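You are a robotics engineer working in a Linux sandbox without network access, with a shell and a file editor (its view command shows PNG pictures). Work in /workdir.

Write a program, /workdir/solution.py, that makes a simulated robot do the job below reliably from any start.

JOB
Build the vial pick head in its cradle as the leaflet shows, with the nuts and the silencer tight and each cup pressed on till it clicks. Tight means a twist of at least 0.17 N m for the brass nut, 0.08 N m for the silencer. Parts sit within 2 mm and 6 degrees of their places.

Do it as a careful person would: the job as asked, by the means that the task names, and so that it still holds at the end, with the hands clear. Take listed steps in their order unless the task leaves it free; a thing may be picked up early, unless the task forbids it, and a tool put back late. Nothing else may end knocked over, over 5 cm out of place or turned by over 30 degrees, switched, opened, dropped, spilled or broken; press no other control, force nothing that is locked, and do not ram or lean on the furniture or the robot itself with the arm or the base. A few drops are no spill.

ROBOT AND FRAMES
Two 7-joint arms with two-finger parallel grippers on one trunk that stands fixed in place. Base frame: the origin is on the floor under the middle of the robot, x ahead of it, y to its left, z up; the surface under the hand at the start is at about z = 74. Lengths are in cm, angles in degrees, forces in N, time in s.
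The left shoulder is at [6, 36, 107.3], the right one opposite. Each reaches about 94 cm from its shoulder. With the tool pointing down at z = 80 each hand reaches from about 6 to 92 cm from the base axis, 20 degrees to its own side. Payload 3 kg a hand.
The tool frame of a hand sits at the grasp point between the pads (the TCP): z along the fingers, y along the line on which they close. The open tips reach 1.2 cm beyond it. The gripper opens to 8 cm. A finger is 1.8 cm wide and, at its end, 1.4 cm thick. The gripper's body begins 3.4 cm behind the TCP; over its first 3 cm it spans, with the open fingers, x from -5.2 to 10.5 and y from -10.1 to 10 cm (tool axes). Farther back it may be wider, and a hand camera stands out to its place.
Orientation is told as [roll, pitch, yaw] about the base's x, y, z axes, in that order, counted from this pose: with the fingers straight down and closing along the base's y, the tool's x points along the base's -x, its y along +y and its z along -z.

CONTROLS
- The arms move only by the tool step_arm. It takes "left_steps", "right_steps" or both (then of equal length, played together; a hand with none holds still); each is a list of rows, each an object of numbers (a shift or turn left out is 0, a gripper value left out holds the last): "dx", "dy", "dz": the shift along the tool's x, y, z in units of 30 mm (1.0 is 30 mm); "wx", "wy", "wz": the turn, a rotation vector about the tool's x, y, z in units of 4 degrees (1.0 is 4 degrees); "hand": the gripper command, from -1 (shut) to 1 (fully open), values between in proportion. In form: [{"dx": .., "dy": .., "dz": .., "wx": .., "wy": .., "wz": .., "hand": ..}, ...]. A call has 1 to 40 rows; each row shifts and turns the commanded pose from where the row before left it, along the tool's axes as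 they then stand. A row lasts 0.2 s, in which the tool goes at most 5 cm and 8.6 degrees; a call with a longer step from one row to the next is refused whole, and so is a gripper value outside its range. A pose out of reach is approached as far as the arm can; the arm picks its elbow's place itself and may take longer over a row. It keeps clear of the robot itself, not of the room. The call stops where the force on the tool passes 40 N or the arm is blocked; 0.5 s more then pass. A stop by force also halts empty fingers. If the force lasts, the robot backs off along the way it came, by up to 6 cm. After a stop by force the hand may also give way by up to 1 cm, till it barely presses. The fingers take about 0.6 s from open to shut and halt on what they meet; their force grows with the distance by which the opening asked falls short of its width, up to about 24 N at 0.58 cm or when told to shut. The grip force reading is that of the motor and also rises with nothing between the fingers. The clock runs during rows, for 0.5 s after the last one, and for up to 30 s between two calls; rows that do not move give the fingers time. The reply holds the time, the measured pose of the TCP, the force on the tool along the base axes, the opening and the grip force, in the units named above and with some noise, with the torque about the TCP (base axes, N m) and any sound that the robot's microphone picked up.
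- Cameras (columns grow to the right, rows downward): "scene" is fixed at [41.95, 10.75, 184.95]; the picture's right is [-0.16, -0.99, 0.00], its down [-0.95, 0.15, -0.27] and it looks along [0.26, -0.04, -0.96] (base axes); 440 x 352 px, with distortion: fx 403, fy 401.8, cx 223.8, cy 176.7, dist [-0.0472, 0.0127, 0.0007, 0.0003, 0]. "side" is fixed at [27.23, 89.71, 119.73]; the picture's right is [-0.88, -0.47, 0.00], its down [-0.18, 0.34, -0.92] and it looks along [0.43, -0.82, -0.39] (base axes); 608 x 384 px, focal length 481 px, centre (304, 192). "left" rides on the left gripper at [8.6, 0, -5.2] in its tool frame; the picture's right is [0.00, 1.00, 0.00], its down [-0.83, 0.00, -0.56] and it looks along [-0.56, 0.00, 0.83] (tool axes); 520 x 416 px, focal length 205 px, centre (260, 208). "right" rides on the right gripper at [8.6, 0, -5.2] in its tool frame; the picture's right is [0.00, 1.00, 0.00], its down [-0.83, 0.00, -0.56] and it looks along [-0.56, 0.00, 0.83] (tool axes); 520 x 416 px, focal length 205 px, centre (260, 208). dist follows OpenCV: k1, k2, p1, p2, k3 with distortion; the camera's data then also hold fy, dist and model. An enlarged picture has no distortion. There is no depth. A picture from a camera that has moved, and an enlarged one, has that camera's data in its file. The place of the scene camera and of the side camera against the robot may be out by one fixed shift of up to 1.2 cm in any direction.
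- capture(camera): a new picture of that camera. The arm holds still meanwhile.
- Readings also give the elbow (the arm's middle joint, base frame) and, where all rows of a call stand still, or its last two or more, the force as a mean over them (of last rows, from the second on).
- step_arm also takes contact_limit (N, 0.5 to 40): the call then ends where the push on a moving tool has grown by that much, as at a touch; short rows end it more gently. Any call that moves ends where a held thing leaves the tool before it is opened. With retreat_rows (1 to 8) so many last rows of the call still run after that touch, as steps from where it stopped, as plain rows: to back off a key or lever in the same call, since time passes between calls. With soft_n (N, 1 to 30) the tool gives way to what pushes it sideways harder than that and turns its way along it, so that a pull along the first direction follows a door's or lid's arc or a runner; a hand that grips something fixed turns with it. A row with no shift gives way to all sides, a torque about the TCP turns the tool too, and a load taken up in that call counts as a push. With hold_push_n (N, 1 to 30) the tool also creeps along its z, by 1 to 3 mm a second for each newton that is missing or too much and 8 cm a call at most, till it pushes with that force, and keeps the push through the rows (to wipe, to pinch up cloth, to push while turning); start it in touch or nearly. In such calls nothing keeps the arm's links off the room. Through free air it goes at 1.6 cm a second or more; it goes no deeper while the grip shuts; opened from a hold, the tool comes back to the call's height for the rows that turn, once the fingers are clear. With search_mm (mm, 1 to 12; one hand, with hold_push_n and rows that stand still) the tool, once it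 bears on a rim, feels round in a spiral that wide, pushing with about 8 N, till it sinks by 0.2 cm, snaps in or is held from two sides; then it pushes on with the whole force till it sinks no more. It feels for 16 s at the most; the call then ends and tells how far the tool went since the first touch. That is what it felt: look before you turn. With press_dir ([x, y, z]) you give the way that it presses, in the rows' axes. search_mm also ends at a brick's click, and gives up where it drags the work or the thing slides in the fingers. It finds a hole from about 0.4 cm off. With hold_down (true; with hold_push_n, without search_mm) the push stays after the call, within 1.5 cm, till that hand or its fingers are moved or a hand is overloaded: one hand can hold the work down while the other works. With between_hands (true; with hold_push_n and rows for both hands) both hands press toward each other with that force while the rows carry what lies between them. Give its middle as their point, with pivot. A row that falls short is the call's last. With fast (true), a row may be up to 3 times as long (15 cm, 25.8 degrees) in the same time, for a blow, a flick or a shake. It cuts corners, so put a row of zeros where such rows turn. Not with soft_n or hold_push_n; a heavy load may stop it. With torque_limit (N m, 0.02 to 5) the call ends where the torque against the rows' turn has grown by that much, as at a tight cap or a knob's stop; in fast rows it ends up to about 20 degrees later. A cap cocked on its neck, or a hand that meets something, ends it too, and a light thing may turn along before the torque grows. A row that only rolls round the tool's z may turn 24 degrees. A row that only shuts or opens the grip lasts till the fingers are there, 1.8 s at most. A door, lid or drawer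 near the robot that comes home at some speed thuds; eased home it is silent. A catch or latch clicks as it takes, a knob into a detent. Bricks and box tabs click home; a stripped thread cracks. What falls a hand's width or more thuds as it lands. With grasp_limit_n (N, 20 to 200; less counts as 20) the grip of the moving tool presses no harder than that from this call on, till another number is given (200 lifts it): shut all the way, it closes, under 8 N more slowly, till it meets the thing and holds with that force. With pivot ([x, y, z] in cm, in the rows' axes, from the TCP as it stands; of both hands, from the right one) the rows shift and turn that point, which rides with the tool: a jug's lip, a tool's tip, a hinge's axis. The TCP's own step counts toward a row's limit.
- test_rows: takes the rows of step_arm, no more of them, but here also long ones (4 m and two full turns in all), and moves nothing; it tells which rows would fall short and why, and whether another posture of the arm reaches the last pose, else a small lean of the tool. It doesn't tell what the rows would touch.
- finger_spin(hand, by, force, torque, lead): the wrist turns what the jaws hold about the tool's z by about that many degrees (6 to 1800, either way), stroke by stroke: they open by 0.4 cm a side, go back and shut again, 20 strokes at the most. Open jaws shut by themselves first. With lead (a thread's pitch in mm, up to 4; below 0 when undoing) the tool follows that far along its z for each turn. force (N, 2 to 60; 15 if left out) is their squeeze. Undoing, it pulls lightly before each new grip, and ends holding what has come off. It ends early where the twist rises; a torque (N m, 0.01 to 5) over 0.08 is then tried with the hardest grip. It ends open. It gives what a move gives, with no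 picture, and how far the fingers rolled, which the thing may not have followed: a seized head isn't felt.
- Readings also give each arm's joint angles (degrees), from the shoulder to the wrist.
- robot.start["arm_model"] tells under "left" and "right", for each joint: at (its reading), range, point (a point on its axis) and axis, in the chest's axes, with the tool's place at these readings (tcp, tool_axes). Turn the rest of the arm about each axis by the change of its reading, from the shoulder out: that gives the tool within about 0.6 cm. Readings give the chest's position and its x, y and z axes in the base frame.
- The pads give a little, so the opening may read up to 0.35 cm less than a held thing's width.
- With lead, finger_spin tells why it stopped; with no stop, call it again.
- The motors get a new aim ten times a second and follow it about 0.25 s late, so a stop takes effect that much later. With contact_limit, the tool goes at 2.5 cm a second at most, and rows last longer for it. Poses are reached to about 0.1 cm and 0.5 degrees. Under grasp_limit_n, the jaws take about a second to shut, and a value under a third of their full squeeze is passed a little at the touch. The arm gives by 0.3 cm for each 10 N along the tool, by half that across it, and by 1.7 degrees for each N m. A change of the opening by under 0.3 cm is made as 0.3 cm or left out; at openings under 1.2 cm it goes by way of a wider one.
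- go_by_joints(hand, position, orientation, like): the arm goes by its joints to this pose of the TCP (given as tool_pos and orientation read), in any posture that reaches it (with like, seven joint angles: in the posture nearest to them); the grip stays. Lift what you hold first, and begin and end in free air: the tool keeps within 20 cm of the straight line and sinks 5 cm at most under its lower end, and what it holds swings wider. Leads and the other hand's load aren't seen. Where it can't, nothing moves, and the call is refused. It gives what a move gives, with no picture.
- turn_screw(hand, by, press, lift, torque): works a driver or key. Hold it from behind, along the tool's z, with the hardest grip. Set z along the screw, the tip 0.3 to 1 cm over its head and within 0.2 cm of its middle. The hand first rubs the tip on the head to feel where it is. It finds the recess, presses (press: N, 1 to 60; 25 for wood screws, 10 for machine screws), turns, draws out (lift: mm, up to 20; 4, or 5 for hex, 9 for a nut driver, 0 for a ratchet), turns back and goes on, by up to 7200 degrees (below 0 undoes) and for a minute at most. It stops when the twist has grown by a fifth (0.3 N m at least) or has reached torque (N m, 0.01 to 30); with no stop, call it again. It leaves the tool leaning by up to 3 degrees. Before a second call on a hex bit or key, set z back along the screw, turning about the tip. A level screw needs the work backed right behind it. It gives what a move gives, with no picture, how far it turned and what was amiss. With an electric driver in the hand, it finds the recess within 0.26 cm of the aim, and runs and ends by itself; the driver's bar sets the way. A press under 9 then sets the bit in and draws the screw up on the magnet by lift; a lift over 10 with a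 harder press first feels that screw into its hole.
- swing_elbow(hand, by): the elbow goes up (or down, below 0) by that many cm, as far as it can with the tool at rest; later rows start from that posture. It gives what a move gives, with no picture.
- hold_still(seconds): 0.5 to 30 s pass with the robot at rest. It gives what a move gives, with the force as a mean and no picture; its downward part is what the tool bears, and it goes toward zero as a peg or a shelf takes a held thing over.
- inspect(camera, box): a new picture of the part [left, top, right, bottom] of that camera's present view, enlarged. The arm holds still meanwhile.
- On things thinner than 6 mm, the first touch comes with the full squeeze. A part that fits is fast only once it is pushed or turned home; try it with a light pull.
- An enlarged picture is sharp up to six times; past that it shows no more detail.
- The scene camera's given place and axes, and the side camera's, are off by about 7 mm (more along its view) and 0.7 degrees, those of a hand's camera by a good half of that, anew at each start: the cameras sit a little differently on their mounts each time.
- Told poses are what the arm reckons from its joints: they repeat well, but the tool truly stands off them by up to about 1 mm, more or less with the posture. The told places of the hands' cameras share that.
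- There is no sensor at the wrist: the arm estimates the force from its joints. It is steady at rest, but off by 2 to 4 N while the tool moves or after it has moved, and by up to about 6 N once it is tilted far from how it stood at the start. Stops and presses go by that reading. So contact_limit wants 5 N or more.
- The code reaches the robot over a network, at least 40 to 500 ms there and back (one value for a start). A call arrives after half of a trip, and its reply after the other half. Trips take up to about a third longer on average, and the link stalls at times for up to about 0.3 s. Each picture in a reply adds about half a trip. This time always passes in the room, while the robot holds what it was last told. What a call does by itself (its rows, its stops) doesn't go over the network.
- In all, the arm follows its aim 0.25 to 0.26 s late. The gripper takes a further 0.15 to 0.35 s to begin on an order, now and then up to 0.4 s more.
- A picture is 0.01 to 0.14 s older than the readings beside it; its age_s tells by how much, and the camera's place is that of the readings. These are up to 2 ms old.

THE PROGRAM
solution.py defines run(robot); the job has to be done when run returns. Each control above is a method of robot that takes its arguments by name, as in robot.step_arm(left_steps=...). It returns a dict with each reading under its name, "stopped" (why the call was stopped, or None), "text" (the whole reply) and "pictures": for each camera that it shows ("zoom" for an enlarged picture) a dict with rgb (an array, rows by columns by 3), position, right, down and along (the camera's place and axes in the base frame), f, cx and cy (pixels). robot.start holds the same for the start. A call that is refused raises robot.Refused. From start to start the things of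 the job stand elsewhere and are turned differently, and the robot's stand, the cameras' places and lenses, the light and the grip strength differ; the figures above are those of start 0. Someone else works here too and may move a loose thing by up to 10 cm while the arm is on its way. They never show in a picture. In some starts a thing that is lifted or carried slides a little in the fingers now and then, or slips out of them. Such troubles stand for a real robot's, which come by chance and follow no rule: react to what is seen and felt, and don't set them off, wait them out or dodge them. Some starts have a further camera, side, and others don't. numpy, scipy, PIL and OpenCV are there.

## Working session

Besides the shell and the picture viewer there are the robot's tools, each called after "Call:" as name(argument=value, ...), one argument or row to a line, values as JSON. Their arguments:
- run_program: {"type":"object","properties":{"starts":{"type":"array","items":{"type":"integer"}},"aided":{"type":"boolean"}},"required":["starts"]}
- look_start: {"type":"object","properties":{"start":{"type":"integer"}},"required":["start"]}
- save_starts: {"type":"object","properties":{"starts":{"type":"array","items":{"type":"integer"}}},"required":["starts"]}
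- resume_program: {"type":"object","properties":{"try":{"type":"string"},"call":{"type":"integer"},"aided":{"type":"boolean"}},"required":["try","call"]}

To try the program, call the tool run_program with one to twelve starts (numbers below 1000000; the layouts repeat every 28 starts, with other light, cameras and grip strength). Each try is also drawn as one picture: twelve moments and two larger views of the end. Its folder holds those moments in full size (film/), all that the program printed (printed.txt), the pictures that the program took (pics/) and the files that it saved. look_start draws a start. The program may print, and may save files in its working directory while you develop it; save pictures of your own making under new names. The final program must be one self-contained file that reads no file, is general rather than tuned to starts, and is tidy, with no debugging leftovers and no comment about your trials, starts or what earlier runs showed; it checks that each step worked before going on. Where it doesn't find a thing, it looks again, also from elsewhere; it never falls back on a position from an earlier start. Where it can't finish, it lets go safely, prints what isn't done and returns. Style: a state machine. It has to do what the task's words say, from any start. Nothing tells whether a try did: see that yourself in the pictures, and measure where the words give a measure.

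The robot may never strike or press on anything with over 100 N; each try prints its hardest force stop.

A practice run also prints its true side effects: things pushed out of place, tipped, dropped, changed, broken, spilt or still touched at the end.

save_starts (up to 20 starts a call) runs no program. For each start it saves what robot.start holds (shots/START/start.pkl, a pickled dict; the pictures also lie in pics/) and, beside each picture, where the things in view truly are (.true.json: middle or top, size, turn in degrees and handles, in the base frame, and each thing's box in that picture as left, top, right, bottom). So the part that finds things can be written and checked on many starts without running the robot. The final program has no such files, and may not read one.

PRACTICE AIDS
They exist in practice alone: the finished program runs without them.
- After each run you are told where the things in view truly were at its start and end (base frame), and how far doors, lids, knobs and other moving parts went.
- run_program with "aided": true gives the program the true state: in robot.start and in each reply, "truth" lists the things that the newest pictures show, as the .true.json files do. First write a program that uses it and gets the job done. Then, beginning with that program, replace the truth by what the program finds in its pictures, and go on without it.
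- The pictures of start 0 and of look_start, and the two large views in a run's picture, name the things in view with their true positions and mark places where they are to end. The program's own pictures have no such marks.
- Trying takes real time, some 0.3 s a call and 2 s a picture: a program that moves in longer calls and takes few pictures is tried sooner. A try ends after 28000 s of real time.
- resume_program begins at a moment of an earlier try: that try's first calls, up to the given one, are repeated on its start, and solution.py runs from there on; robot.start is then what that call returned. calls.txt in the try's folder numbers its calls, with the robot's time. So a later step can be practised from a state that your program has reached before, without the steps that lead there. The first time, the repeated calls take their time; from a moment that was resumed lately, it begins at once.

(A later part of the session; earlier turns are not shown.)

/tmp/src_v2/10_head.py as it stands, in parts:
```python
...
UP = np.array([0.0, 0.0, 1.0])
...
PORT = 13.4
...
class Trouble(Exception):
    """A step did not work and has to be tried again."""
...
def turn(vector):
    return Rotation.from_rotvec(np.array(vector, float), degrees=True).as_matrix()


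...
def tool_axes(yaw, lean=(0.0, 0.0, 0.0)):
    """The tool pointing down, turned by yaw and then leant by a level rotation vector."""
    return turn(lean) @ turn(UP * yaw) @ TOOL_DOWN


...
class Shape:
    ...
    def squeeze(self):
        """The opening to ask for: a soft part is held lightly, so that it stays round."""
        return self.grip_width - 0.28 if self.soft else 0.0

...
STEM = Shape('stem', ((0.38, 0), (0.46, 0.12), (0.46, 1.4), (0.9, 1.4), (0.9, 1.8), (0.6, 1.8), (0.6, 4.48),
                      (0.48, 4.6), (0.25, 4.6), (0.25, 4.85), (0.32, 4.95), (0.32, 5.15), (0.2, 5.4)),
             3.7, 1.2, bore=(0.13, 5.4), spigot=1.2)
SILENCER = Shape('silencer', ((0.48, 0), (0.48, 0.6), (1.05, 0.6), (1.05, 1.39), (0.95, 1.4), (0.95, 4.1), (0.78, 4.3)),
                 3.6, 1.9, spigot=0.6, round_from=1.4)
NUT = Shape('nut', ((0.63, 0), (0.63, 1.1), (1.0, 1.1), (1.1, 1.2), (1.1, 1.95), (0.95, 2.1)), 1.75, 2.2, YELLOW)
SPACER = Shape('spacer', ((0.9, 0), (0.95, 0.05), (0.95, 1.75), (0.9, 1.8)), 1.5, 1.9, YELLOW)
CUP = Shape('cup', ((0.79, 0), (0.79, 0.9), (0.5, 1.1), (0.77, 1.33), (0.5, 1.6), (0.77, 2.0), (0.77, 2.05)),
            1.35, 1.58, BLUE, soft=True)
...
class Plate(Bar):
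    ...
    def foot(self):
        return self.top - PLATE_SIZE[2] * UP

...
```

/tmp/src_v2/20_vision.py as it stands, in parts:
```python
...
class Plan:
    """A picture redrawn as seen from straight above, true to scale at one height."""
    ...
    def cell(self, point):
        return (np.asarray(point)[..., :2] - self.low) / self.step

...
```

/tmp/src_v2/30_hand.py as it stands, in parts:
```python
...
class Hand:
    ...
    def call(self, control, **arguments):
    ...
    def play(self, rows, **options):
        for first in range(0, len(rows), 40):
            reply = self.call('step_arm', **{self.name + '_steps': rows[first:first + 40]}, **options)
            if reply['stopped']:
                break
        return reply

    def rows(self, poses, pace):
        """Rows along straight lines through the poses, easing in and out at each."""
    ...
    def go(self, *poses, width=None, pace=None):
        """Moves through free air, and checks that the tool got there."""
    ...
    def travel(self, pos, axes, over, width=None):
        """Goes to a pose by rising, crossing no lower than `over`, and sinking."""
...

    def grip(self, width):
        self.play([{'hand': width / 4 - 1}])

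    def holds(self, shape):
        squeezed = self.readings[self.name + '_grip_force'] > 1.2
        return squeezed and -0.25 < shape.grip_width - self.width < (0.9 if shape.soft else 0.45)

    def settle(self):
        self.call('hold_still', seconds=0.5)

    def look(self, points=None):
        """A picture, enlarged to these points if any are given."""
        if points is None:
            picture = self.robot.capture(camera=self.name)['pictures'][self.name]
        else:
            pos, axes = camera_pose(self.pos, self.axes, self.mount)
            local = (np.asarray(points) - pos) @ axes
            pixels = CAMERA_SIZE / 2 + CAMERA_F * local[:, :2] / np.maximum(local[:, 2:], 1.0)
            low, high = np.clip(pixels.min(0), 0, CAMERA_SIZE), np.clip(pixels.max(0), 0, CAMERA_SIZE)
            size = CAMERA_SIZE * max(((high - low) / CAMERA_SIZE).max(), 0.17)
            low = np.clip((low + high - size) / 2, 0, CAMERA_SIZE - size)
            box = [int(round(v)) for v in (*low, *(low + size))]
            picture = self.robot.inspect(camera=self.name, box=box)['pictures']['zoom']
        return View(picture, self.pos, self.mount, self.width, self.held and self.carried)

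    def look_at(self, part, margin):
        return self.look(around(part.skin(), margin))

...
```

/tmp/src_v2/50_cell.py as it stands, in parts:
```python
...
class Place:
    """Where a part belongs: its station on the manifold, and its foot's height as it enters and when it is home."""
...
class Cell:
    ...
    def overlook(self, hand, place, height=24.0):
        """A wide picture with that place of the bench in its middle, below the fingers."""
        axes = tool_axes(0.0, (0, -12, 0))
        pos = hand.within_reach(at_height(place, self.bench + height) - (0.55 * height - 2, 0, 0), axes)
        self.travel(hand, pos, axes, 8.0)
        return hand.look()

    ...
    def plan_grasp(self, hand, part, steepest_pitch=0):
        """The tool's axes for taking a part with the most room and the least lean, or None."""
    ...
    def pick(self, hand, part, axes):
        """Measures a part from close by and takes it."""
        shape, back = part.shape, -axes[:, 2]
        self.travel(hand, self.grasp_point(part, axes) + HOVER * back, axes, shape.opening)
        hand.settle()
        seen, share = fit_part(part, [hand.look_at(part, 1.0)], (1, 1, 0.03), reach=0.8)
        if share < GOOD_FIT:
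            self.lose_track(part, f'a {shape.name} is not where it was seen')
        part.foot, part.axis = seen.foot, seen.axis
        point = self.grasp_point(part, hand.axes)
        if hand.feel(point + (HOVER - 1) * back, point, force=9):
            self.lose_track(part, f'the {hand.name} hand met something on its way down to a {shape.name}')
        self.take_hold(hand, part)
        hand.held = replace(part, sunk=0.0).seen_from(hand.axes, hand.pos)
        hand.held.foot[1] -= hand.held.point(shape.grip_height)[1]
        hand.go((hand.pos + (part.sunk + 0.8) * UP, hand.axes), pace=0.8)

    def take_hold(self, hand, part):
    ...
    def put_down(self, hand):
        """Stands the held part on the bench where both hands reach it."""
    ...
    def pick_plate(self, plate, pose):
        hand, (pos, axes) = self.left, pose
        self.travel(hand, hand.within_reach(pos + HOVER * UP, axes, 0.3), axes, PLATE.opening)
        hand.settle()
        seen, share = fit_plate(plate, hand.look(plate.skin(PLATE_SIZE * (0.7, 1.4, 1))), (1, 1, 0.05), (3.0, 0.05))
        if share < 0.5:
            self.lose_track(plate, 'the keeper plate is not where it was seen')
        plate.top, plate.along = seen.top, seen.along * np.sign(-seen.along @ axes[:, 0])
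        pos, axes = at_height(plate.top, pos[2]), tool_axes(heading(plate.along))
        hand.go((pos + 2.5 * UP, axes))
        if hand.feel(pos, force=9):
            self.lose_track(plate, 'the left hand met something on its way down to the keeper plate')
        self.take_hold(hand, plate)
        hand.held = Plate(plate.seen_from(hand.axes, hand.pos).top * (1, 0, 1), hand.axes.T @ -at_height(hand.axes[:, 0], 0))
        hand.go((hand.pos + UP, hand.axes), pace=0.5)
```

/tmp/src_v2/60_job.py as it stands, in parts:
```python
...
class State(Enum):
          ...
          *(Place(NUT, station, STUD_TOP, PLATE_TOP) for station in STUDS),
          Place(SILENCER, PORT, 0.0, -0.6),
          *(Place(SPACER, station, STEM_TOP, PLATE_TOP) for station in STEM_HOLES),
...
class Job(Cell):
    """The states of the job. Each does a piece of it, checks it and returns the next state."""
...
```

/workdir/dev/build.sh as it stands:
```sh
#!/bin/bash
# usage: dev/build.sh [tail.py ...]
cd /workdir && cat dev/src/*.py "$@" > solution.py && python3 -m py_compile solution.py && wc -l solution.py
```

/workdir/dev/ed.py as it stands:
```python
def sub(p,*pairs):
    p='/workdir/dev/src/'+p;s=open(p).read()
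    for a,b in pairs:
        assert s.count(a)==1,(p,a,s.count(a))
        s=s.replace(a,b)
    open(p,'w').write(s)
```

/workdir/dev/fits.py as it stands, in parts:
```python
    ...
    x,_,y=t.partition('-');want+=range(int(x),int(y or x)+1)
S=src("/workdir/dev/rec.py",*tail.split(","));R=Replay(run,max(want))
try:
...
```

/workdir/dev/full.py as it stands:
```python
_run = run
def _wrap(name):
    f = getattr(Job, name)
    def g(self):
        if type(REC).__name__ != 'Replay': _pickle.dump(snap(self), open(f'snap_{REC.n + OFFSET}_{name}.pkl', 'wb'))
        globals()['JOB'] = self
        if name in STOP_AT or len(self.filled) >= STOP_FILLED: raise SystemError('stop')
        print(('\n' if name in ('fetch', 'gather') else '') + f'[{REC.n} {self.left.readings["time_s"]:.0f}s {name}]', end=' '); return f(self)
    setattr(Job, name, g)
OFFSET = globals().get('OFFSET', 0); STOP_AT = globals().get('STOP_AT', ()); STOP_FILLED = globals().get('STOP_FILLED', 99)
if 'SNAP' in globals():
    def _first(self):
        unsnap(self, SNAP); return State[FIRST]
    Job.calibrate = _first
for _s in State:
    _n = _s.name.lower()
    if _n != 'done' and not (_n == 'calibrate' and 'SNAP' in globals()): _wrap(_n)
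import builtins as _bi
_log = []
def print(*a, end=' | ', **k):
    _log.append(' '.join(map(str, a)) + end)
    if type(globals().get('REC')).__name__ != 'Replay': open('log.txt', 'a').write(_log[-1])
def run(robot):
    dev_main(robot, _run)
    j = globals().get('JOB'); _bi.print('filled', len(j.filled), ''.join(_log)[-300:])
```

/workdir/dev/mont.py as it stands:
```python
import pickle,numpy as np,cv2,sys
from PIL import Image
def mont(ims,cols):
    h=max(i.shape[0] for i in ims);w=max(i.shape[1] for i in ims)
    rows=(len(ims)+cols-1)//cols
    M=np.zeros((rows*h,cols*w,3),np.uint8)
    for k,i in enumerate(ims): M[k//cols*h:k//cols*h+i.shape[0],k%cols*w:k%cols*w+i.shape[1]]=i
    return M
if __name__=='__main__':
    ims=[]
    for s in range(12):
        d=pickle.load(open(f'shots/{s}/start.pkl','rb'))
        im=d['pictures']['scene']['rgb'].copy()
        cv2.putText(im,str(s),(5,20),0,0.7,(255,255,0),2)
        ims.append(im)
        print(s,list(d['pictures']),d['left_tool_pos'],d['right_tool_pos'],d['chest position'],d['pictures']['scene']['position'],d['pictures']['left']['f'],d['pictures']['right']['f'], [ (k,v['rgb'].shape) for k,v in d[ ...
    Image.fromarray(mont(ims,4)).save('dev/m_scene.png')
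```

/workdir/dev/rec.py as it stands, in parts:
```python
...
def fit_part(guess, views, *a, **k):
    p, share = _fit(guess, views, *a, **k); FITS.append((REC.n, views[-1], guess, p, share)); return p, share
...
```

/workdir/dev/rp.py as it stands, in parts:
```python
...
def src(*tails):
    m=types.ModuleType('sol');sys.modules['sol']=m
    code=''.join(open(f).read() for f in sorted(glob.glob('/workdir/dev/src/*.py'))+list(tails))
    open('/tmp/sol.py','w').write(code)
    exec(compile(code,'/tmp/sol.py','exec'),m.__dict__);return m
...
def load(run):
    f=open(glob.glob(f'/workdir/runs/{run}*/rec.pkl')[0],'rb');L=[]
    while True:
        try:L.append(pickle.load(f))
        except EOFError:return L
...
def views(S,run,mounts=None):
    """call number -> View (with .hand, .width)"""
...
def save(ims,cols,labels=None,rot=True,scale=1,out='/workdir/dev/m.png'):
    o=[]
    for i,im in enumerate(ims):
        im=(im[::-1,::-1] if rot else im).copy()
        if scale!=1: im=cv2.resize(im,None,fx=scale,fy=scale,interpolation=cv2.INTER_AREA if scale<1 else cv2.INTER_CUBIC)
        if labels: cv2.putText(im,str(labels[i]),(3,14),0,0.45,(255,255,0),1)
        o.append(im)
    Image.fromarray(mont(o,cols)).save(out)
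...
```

```bash
cd /workdir/dev && python3 - <<'E'
from ed import sub
sub('30_hand.py',
("""    def grip(self, width):
        self.play([{'hand': width / 4 - 1}])
""","""    def grip(self, width):
        for _ in range(3):
            if not self.play([{'hand': width / 4 - 1}])['stopped']:
                break

    def lift(self, height):
        \"\"\"Lifts what has just been gripped, and checks that it came along.\"\"\"
        if self.play(self.rows([(self.pos + height * UP, self.axes)], 0.8))['stopped']:
            self.settle()
        if not self.holds(self.held.shape):
            raise Trouble(f'the {self.held.shape.name} did not come up with the {self.name} hand')
"""))
sub('10_head.py',("self.grip_width - 0.28 if","self.grip_width - 0.35 if"))
sub('50_cell.py',
("        hand.go((hand.pos + (part.sunk + 0.8) * UP, hand.axes), pace=0.8)\n","        hand.lift(part.sunk + 0.8)\n"),
("        hand.go((hand.pos + UP, hand.axes), pace=0.5)","        hand.lift(1.0)"))
sub('60_job.py',("Place(SILENCER, PORT, 0.0, -0.6)","Place(SILENCER, PORT, 0.0, -0.75)"))
E
cat > drop.py <<'E'

def _exp(self):
    L, R = self.left, self.right
    rng = np.random.default_rng(1)
    def truth():
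        print('TRUTH', [(t.get('name'), np.round(t['centre'], 1).tolist(), t.get('tilt'), t.get('yaw')) for t in REC.truth if t.get('tilt', 0) > 5])
    def first(shape, hand):
        for part in sorted((p for p in self.loose if p.shape is shape), key=lambda p: -p.foot[1]):
            axes = self.plan_grasp(hand, part, 0)
            if axes is not None:
                self.pick(hand, part, axes); return
    # 1. can a stem stand?
    first(STEM, L); self.put_down(L); stood = self.loose[-1]
    L.settle(); seen, share = fit_part(stood, [L.look_at(stood, 1.0)], (1, 1, 0.03), reach=0.8); print('stood', seen.foot - stood.foot, share)
    def drop(shape, spot, yaw, pitch, height):
        first(shape, L)
        axes = tool_axes(yaw) @ turn([0, pitch, 0])
        pos = np.array([spot[0], spot[1], self.bench + height])
        self.travel(L, pos, axes)
        L.grip(5.0); L.held = None; L.call('hold_still', seconds=3); print(shape.name, L.sounds); L.sounds = ''
        L.look()
    drop(STEM, (64, 24), -60, 0, 9)
    drop(SILENCER, (62, 33), -60, 0, 9)
    drop(NUT, (70, 36), -90, 15, 8)
    drop(CUP, (68, 42), -40, 35, 6)
    drop(SPACER, (62, 45), -120, 35, 6)
    for place in ((66, 28, 74), (66, 40, 74), (66, 10, 74)):
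        self.overlook(L, np.array(place, float))
    truth()
    r = REC.test_rows(left_steps=[{'dz': -3.0}, {'wy': 10.0}, {'dx': -30.0}])
    print({k: v for k, v in r.items() if k not in ('pictures', 'truth')})
    return State.DONE
Job.fetch = _exp
E
python3 mksnap.py 019_start7 177_fetch; ./build.sh dev/rec.py dev/snap.py dev/drop.py dev/full.py; python3 - <<'E'
import pickle
d=pickle.load(open('/workdir/runs/019_start7/snap_177_fetch.pkl','rb'))
for p in d['loose']: print(p[0],p[1].get('shape'),p[1].get('foot',p[1].get('top')))
print(d['rack'])
E
```

```text
/workdir/runs/019_start7/snap_177_fetch.pkl
1721 solution.py
Plate None ('A', [88.0112, 35.3032, 75.0688])
Part ('Shape', 'STEM') ('A', [62.0147, 25.0486, 74.4701])
Part ('Shape', 'STEM') ('A', [61.9876, 28.8378, 74.4727])
Part ('Shape', 'STEM') ('A', [61.965, 32.6292, 74.4709])
Part ('Shape', 'STEM') ('A', [61.9388, 36.4264, 74.4726])
Part ('Shape', 'STEM') ('A', [61.9193, 40.2157, 74.4718])
Part ('Shape', 'SILENCER') ('A', [61.9082, 44.0338, 75.0656])
Part ('Shape', 'SPACER') ('A', [57.396, -1.6018, 74.064])
Part ('Shape', 'SPACER') ('A', [58.9356, -19.7172, 74.0641])
Part ('Shape', 'CUP') ('A', [61.957, -13.1596, 74.0677])
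Part ('Shape', 'CUP') ('A', [65.6748, -12.0088, 74.0669])
Part ('Shape', 'SPACER') ('A', [63.5602, 7.9677, 74.0688])
Part ('Shape', 'SPACER') ('A', [68.0334, 6.4669, 74.0688])
Part ('Shape', 'CUP') ('A', [65.0274, 12.5078, 74.0688])
Part ('Shape', 'CUP') ('A', [62.0176, 3.4034, 74.0688])
Part ('Shape', 'CUP') ('A', [59.0261, 9.4519, 74.0688])
Part ('Shape', 'SPACER') ('A', [66.5759, 1.9765, 74.0688])
Part ('Shape', 'NUT') ('A', [60.5106, 13.9714, 74.0688])
Part ('Shape', 'NUT') ('A', [57.4932, 4.9539, 74.0688])
('Bar', {'top': ('A', [62.0, 34.4719, 75.6688]), 'along': ('A', [-0.0, -1.0, -0.0])})
```

```bash
cd /workdir/dev && sed -i 's/(64, 24), -60/(68, 22), -60/; s/(62, 33), -60/(72, 31), -60/; s/(70, 36), -90/(75, 39), -90/; s/(68, 42), -40/(70, 46), -40/; s/(62, 45), -120/(77, 50), -120/; s/((66, 28, 74), (66, 40, 74), (66, 10, 74))/((72, 28, 74), (72, 44, 74), (66, 10, 74))/' drop.py && ./build.sh dev/rec.py dev/snap.py dev/drop.py dev/full.py
```

```text
1721 solution.py
```

Call:
resume_program(
  try="019_start7",
  call=177,
  aided=true,
)

```text
start 7: the program ran to its end; ended at 470 s after 73 calls; force stops 0; side effects: none; picture: runs/020_start7/film.png
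truly, at the start (base frame, cm): red keeper plate middle [88.5, 35.2, 74.5], turned -94.0 degrees; cup stem middle [61.9, 40.2, 77.1], turned -90.0 degrees; yellow spacer middle [57.4, -1.5, 74.9], turned -122.0 degrees; cup stem middle [61.9, 36.4, 77.1], turned -90.0 degrees; yellow spacer middle [75.7, -14.6, 74.9], turned -113.0 degrees; cup stem middle [61.9, 32.6, 77.1], turned -90.0 degrees; yellow spacer middle [63.3, -21.3, 74.9], turned -94.0 degrees; cup stem middle [62.0, 28.8, 77.1], turned -90.0 degrees; yellow spacer middle [58.9, -19.7, 74.9], turned -80.0 degrees; cup stem middle [62.0, 25.0, 77.1], turned -90.0 degrees; yellow spacer middle [57.8, -24.1, 74.9], turned -66.0 degrees; silencer middle [61.9, 44.0, 77.1], turned -90.0 degrees; suction cup middle [62.0, -13.2, 75.0], turned -64.0 degrees; suction cup middle [65.7, -12.0, 75.0], turned -105.0 degrees; suction cup middle [69.9, -13.3, 75.0], turned -67.0 degrees; suction cup middle [74.5, -24.3, 75.0], turned -69.0 degrees
truly, at the end (base frame, cm): red keeper plate middle [88.5, 35.2, 74.5], turned -94.0 degrees; cup stem middle [62.1, -1.1, 76.7], turned -90.0 degrees; yellow spacer middle [57.4, -1.5, 74.9], turned -122.0 degrees; cup stem middle [66.6, 26.0, 74.8], turned -69.0 degrees; yellow spacer middle [66.6, 2.0, 74.9], turned -113.0 degrees; cup stem middle [61.9, 32.6, 77.1], turned -90.0 degrees; yellow spacer middle [68.1, 6.5, 74.9], turned -94.0 degrees; cup stem middle [62.0, 28.8, 77.1], turned -90.0 degrees; yellow spacer middle [58.9, -19.7, 74.9], turned -80.0 degrees; cup stem middle [62.0, 25.0, 77.1], turned -90.0 degrees; yellow spacer middle [80.6, 56.1, 74.9], turned 64.0 degrees; silencer middle [72.8, 29.3, 75.0], turned -152.0 degrees; suction cup middle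 [62.0, -13.2, 75.0], turned -64.0 degrees; suction cup middle [65.7, -12.0, 75.0], turned -105.0 degrees; suction cup middle [62.1, 3.5, 75.0], turned -65.0 degrees; suction cup middle [59.0, 9.5, 75.0], turned -68.0 degrees
filled 0 st pose from here)', 'left hand would fall short': 'row 3 (row 3: the arm is stretched; short by 69.8 cm and 0.0 degrees; no clear posture reaches the last pose from here)'} | calls 73 cpu 3 {'step_arm': (43, 116), 'hold_still': (12, 17), 'inspect': (8, 8), 'capture': (9, 9), 'test_rows': (1, 1)} |
```

```bash
cd /workdir/dev && cat ../runs/020_start7/log.txt; echo; python3 - <<'E'
from rp import *
L=load('020_start7')
print([ (i,n) for i,(n,k,r) in enumerate(L) if n in('capture',)])
for t in L[-2][2].get('truth') or L[-3][2].get('truth'): print(t)
E
python3 rp.py 020_start7 -n 66-73 -c 2 -s 1.4
```

```text
[0 310s fetch] hold [-0.   -0.01  0.03] 0.1 0.86 | stood [0.01 0.03 0.  ] 0.8419300030379328 | stem  | silencer  | nut  | cup  | spacer  | TRUTH [('cup stem', [66.6, 26.0, 74.8], 96, -69.0), ('yellow spacer', [80.6, 56.1, 74.9], 180, 64.0), ('silencer', [72.8, 29.3, 75.0], 90, -152.0)] | {'stopped': None, 'text': 'left hand would fall short: row 3 (row 3: the arm is stretched; short by 69.8 cm and 0.0 degrees; no clear posture reaches the last pose from here)', 'left hand would fall short': 'row 3 (row 3: the arm is stretched; short by 69.8 cm and 0.0 degrees; no clear posture reaches the last pose from here)'} | calls 73 cpu 3 {'step_arm': (43, 116), 'hold_still': (12, 17), 'inspect': (8, 8), 'capture': (9, 9), 'test_rows': (1, 1)} | 
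[(9, 'capture'), (26, 'capture'), (36, 'capture'), (46, 'capture'), (56, 'capture'), (66, 'capture'), (68, 'capture'), (70, 'capture'), (72, 'capture')]
{'name': 'red keeper plate', 'centre': [88.5, 35.2, 74.5], 'size': [20.8, 3.4, 1.0], 'yaw': -94.0, 'tilt': 0, 'foot_top_z': [74.0, 75.0]}
{'name': 'cup stem', 'centre': [62.1, -1.1, 76.7], 'size': [1.8, 1.8, 5.4], 'yaw': -90.0, 'tilt': 0, 'foot_top_z': [74.0, 79.4]}
{'name': 'yellow spacer', 'centre': [57.4, -1.5, 74.9], 'size': [1.9, 1.9, 1.8], 'yaw': -122.0, 'tilt': 0, 'foot_top_z': [74.0, 75.8]}
{'name': 'cup stem', 'centre': [66.6, 26.0, 74.8], 'size': [1.8, 1.8, 5.4], 'yaw': -69.0, 'tilt': 96, 'foot_top_z': [73.5, 76.1]}
{'name': 'yellow spacer', 'centre': [66.6, 2.0, 74.9], 'size': [1.9, 1.9, 1.8], 'yaw': -113.0, 'tilt': 0, 'foot_top_z': [74.0, 75.8]}
{'name': 'cup stem', 'centre': [61.9, 32.6, 77.1], 'size': [1.8, 1.8, 5.4], 'yaw': -90.0, 'tilt': 0, 'foot_top_z': [74.4, 79.8]}
{'name': 'yellow spacer', 'centre': [68.1, 6.5, 74.9], 'size': [1.9, 1.9, 1.8], 'yaw': -94.0, 'tilt': 0, 'foot_top_z': [74.0, 75.8]}
{'name': 'cup stem', 'centre': [62.0, 28.8, 77.1], 'size': [1.8, 1.8, 5.4], 'yaw': -90.0, 'tilt': 0, 'foot_top_z': [74.4, 79.8]}
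{'name': 'yellow spacer', 'centre': [58.9, -19.7, 74.9], 'size': [1.9, 1.9, 1.8], 'yaw': -80.0, 'tilt': 0, 'foot_top_z': [74.0, 75.8]}
{'name': 'cup stem', 'centre': [62.0, 25.0, 77.1], 'size': [1.8, 1.8, 5.4], 'yaw': -90.0, 'tilt': 0, 'foot_top_z': [74.4, 79.8]}
{'name': 'yellow spacer', 'centre': [80.6, 56.1, 74.9], 'size': [1.9, 1.9, 1.8], 'yaw': 64.0, 'tilt': 180, 'foot_top_z': [74.0, 75.8]}
{'name': 'silencer', 'centre': [72.8, 29.3, 75.0], 'size': [2.0, 2.0, 4.3], 'yaw': -152.0, 'tilt': 90, 'foot_top_z': [73.6, 76.4]}
{'name': 'suction cup', 'centre': [62.0, -13.2, 75.0], 'size': [1.6, 1.6, 2.0], 'yaw': -64.0, 'tilt': 0, 'foot_top_z': [74.0, 76.1]}
{'name': 'suction cup', 'centre': [65.7, -12.0, 75.0], 'size': [1.6, 1.6, 2.0], 'yaw': -105.0, 'tilt': 0, 'foot_top_z': [74.0, 76.1]}
{'name': 'suction cup', 'centre': [62.1, 3.5, 75.0], 'size': [1.6, 1.6, 2.0], 'yaw': -65.0, 'tilt': 0, 'foot_top_z': [74.0, 76.1]}
{'name': 'suction cup', 'centre': [59.0, 9.5, 75.0], 'size': [1.6, 1.6, 2.0], 'yaw': -68.0, 'tilt': 0, 'foot_top_z': [74.0, 76.1]}
[66, 68, 70, 72]
```

View /workdir/dev/m.png

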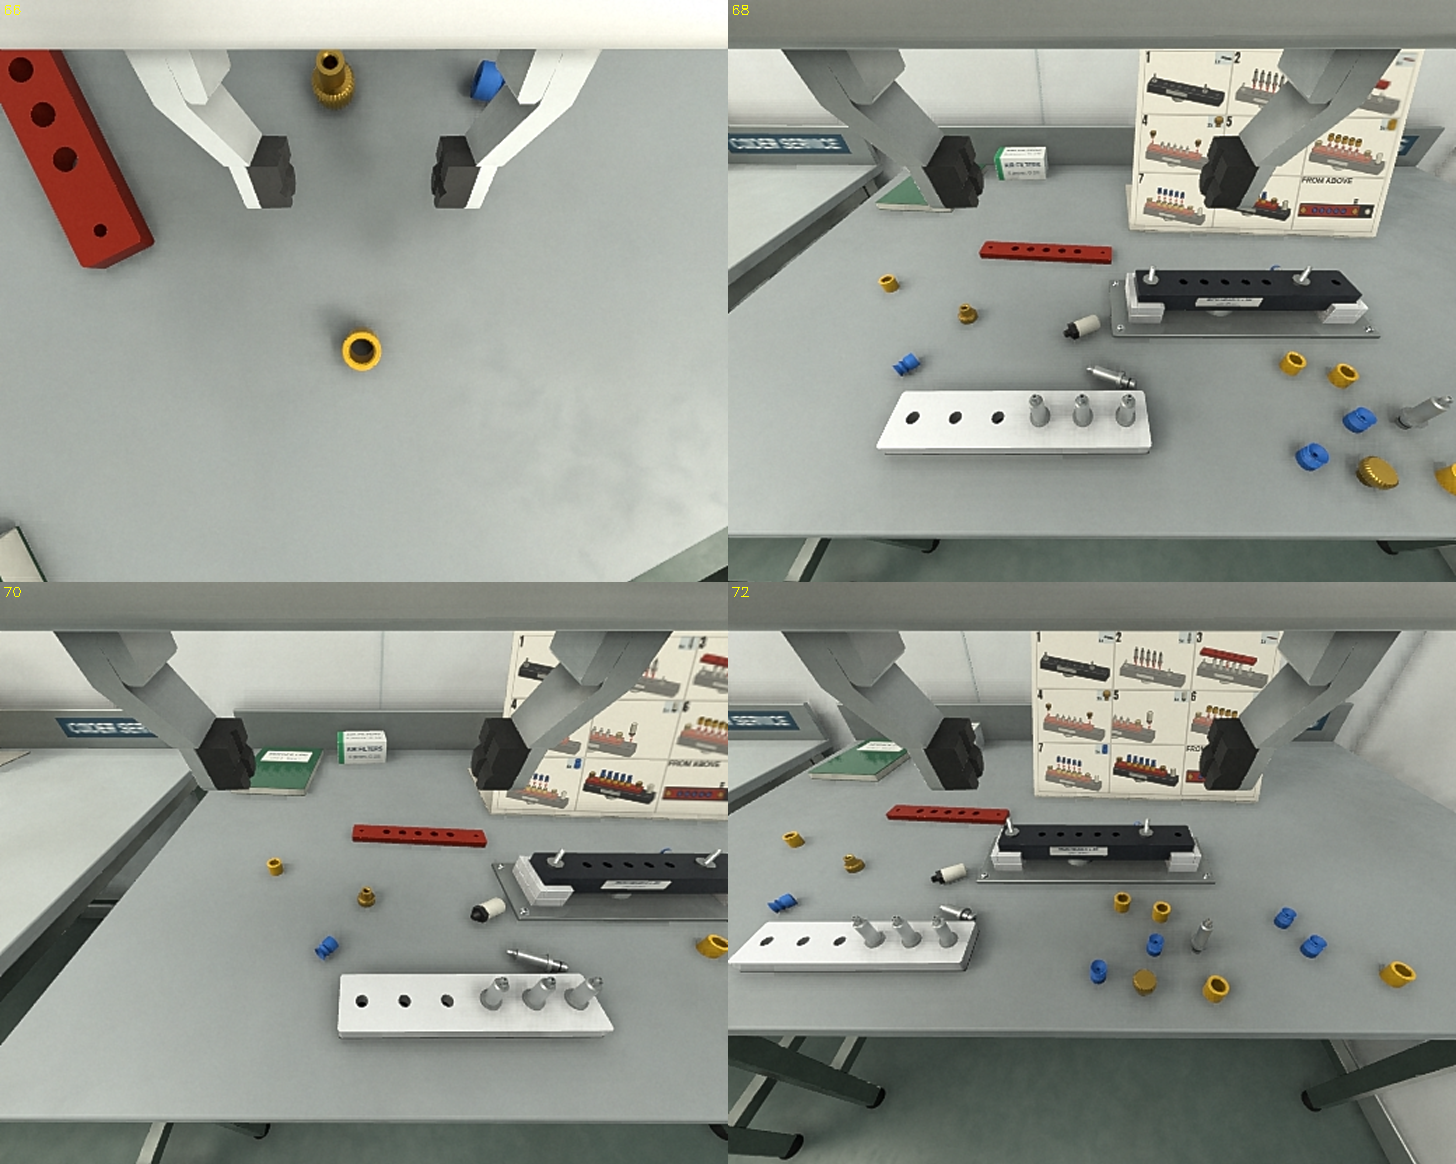

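```bash
cd /workdir/dev && tail -2 ../runs/020_start7/calls.txt | cut -c1-200; head -2 ../runs/020_start7/calls.txt | cut -c1-200
cat > t_grey.py <<'E'
from rp import *
S=src('/workdir/dev/rec.py')
d=pickle.load(open('/workdir/runs/019_start7/snap_177_fetch.pkl','rb'))
mount=np.array(d['left']['mount'][1])
V=views(S,'020_start7',{'left':mount})
ims=[]
for i in (68,70,72):
    v=V[i]
    plan=S.Plan(v,74.9,(52,10,0),(92,60,0),0.12)
    light=cv2.GaussianBlur(np.log(plan.grey+0.03).astype(np.float32),(0,0),1.0)
    g=np.hypot(*np.gradient(light))/plan.step
    e=g/(g+0.5)*plan.valid
    b=cv2.GaussianBlur(e,(0,0),0.7/plan.step)
    o=np.hstack([np.clip(plan.rgb*150,0,255),np.repeat((e*255)[...,None],3,2),np.repeat((np.clip(b*500,0,255))[...,None],3,2)]).astype(np.uint8)
    ims.append(o)
    print([b[tuple(plan.cell(p).astype(int)[::-1])].round(2) for p in ((66.6,26,0),(72.8,29.3,0),(80,40,0))])
save(ims[:2],1,rot=False)
E
python3 t_grey.py
```

```text
249 469.2 s capture
250 469.6 s test_rows
1 3.0 s step_arm
2 4.7 s step_arm
[np.float32(0.57), np.float32(0.52), np.float32(0.03)]
[np.float32(0.57), np.float32(0.59), np.float32(0.05)]
[np.float32(0.59), np.float32(0.5), np.float32(0.04)]
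```

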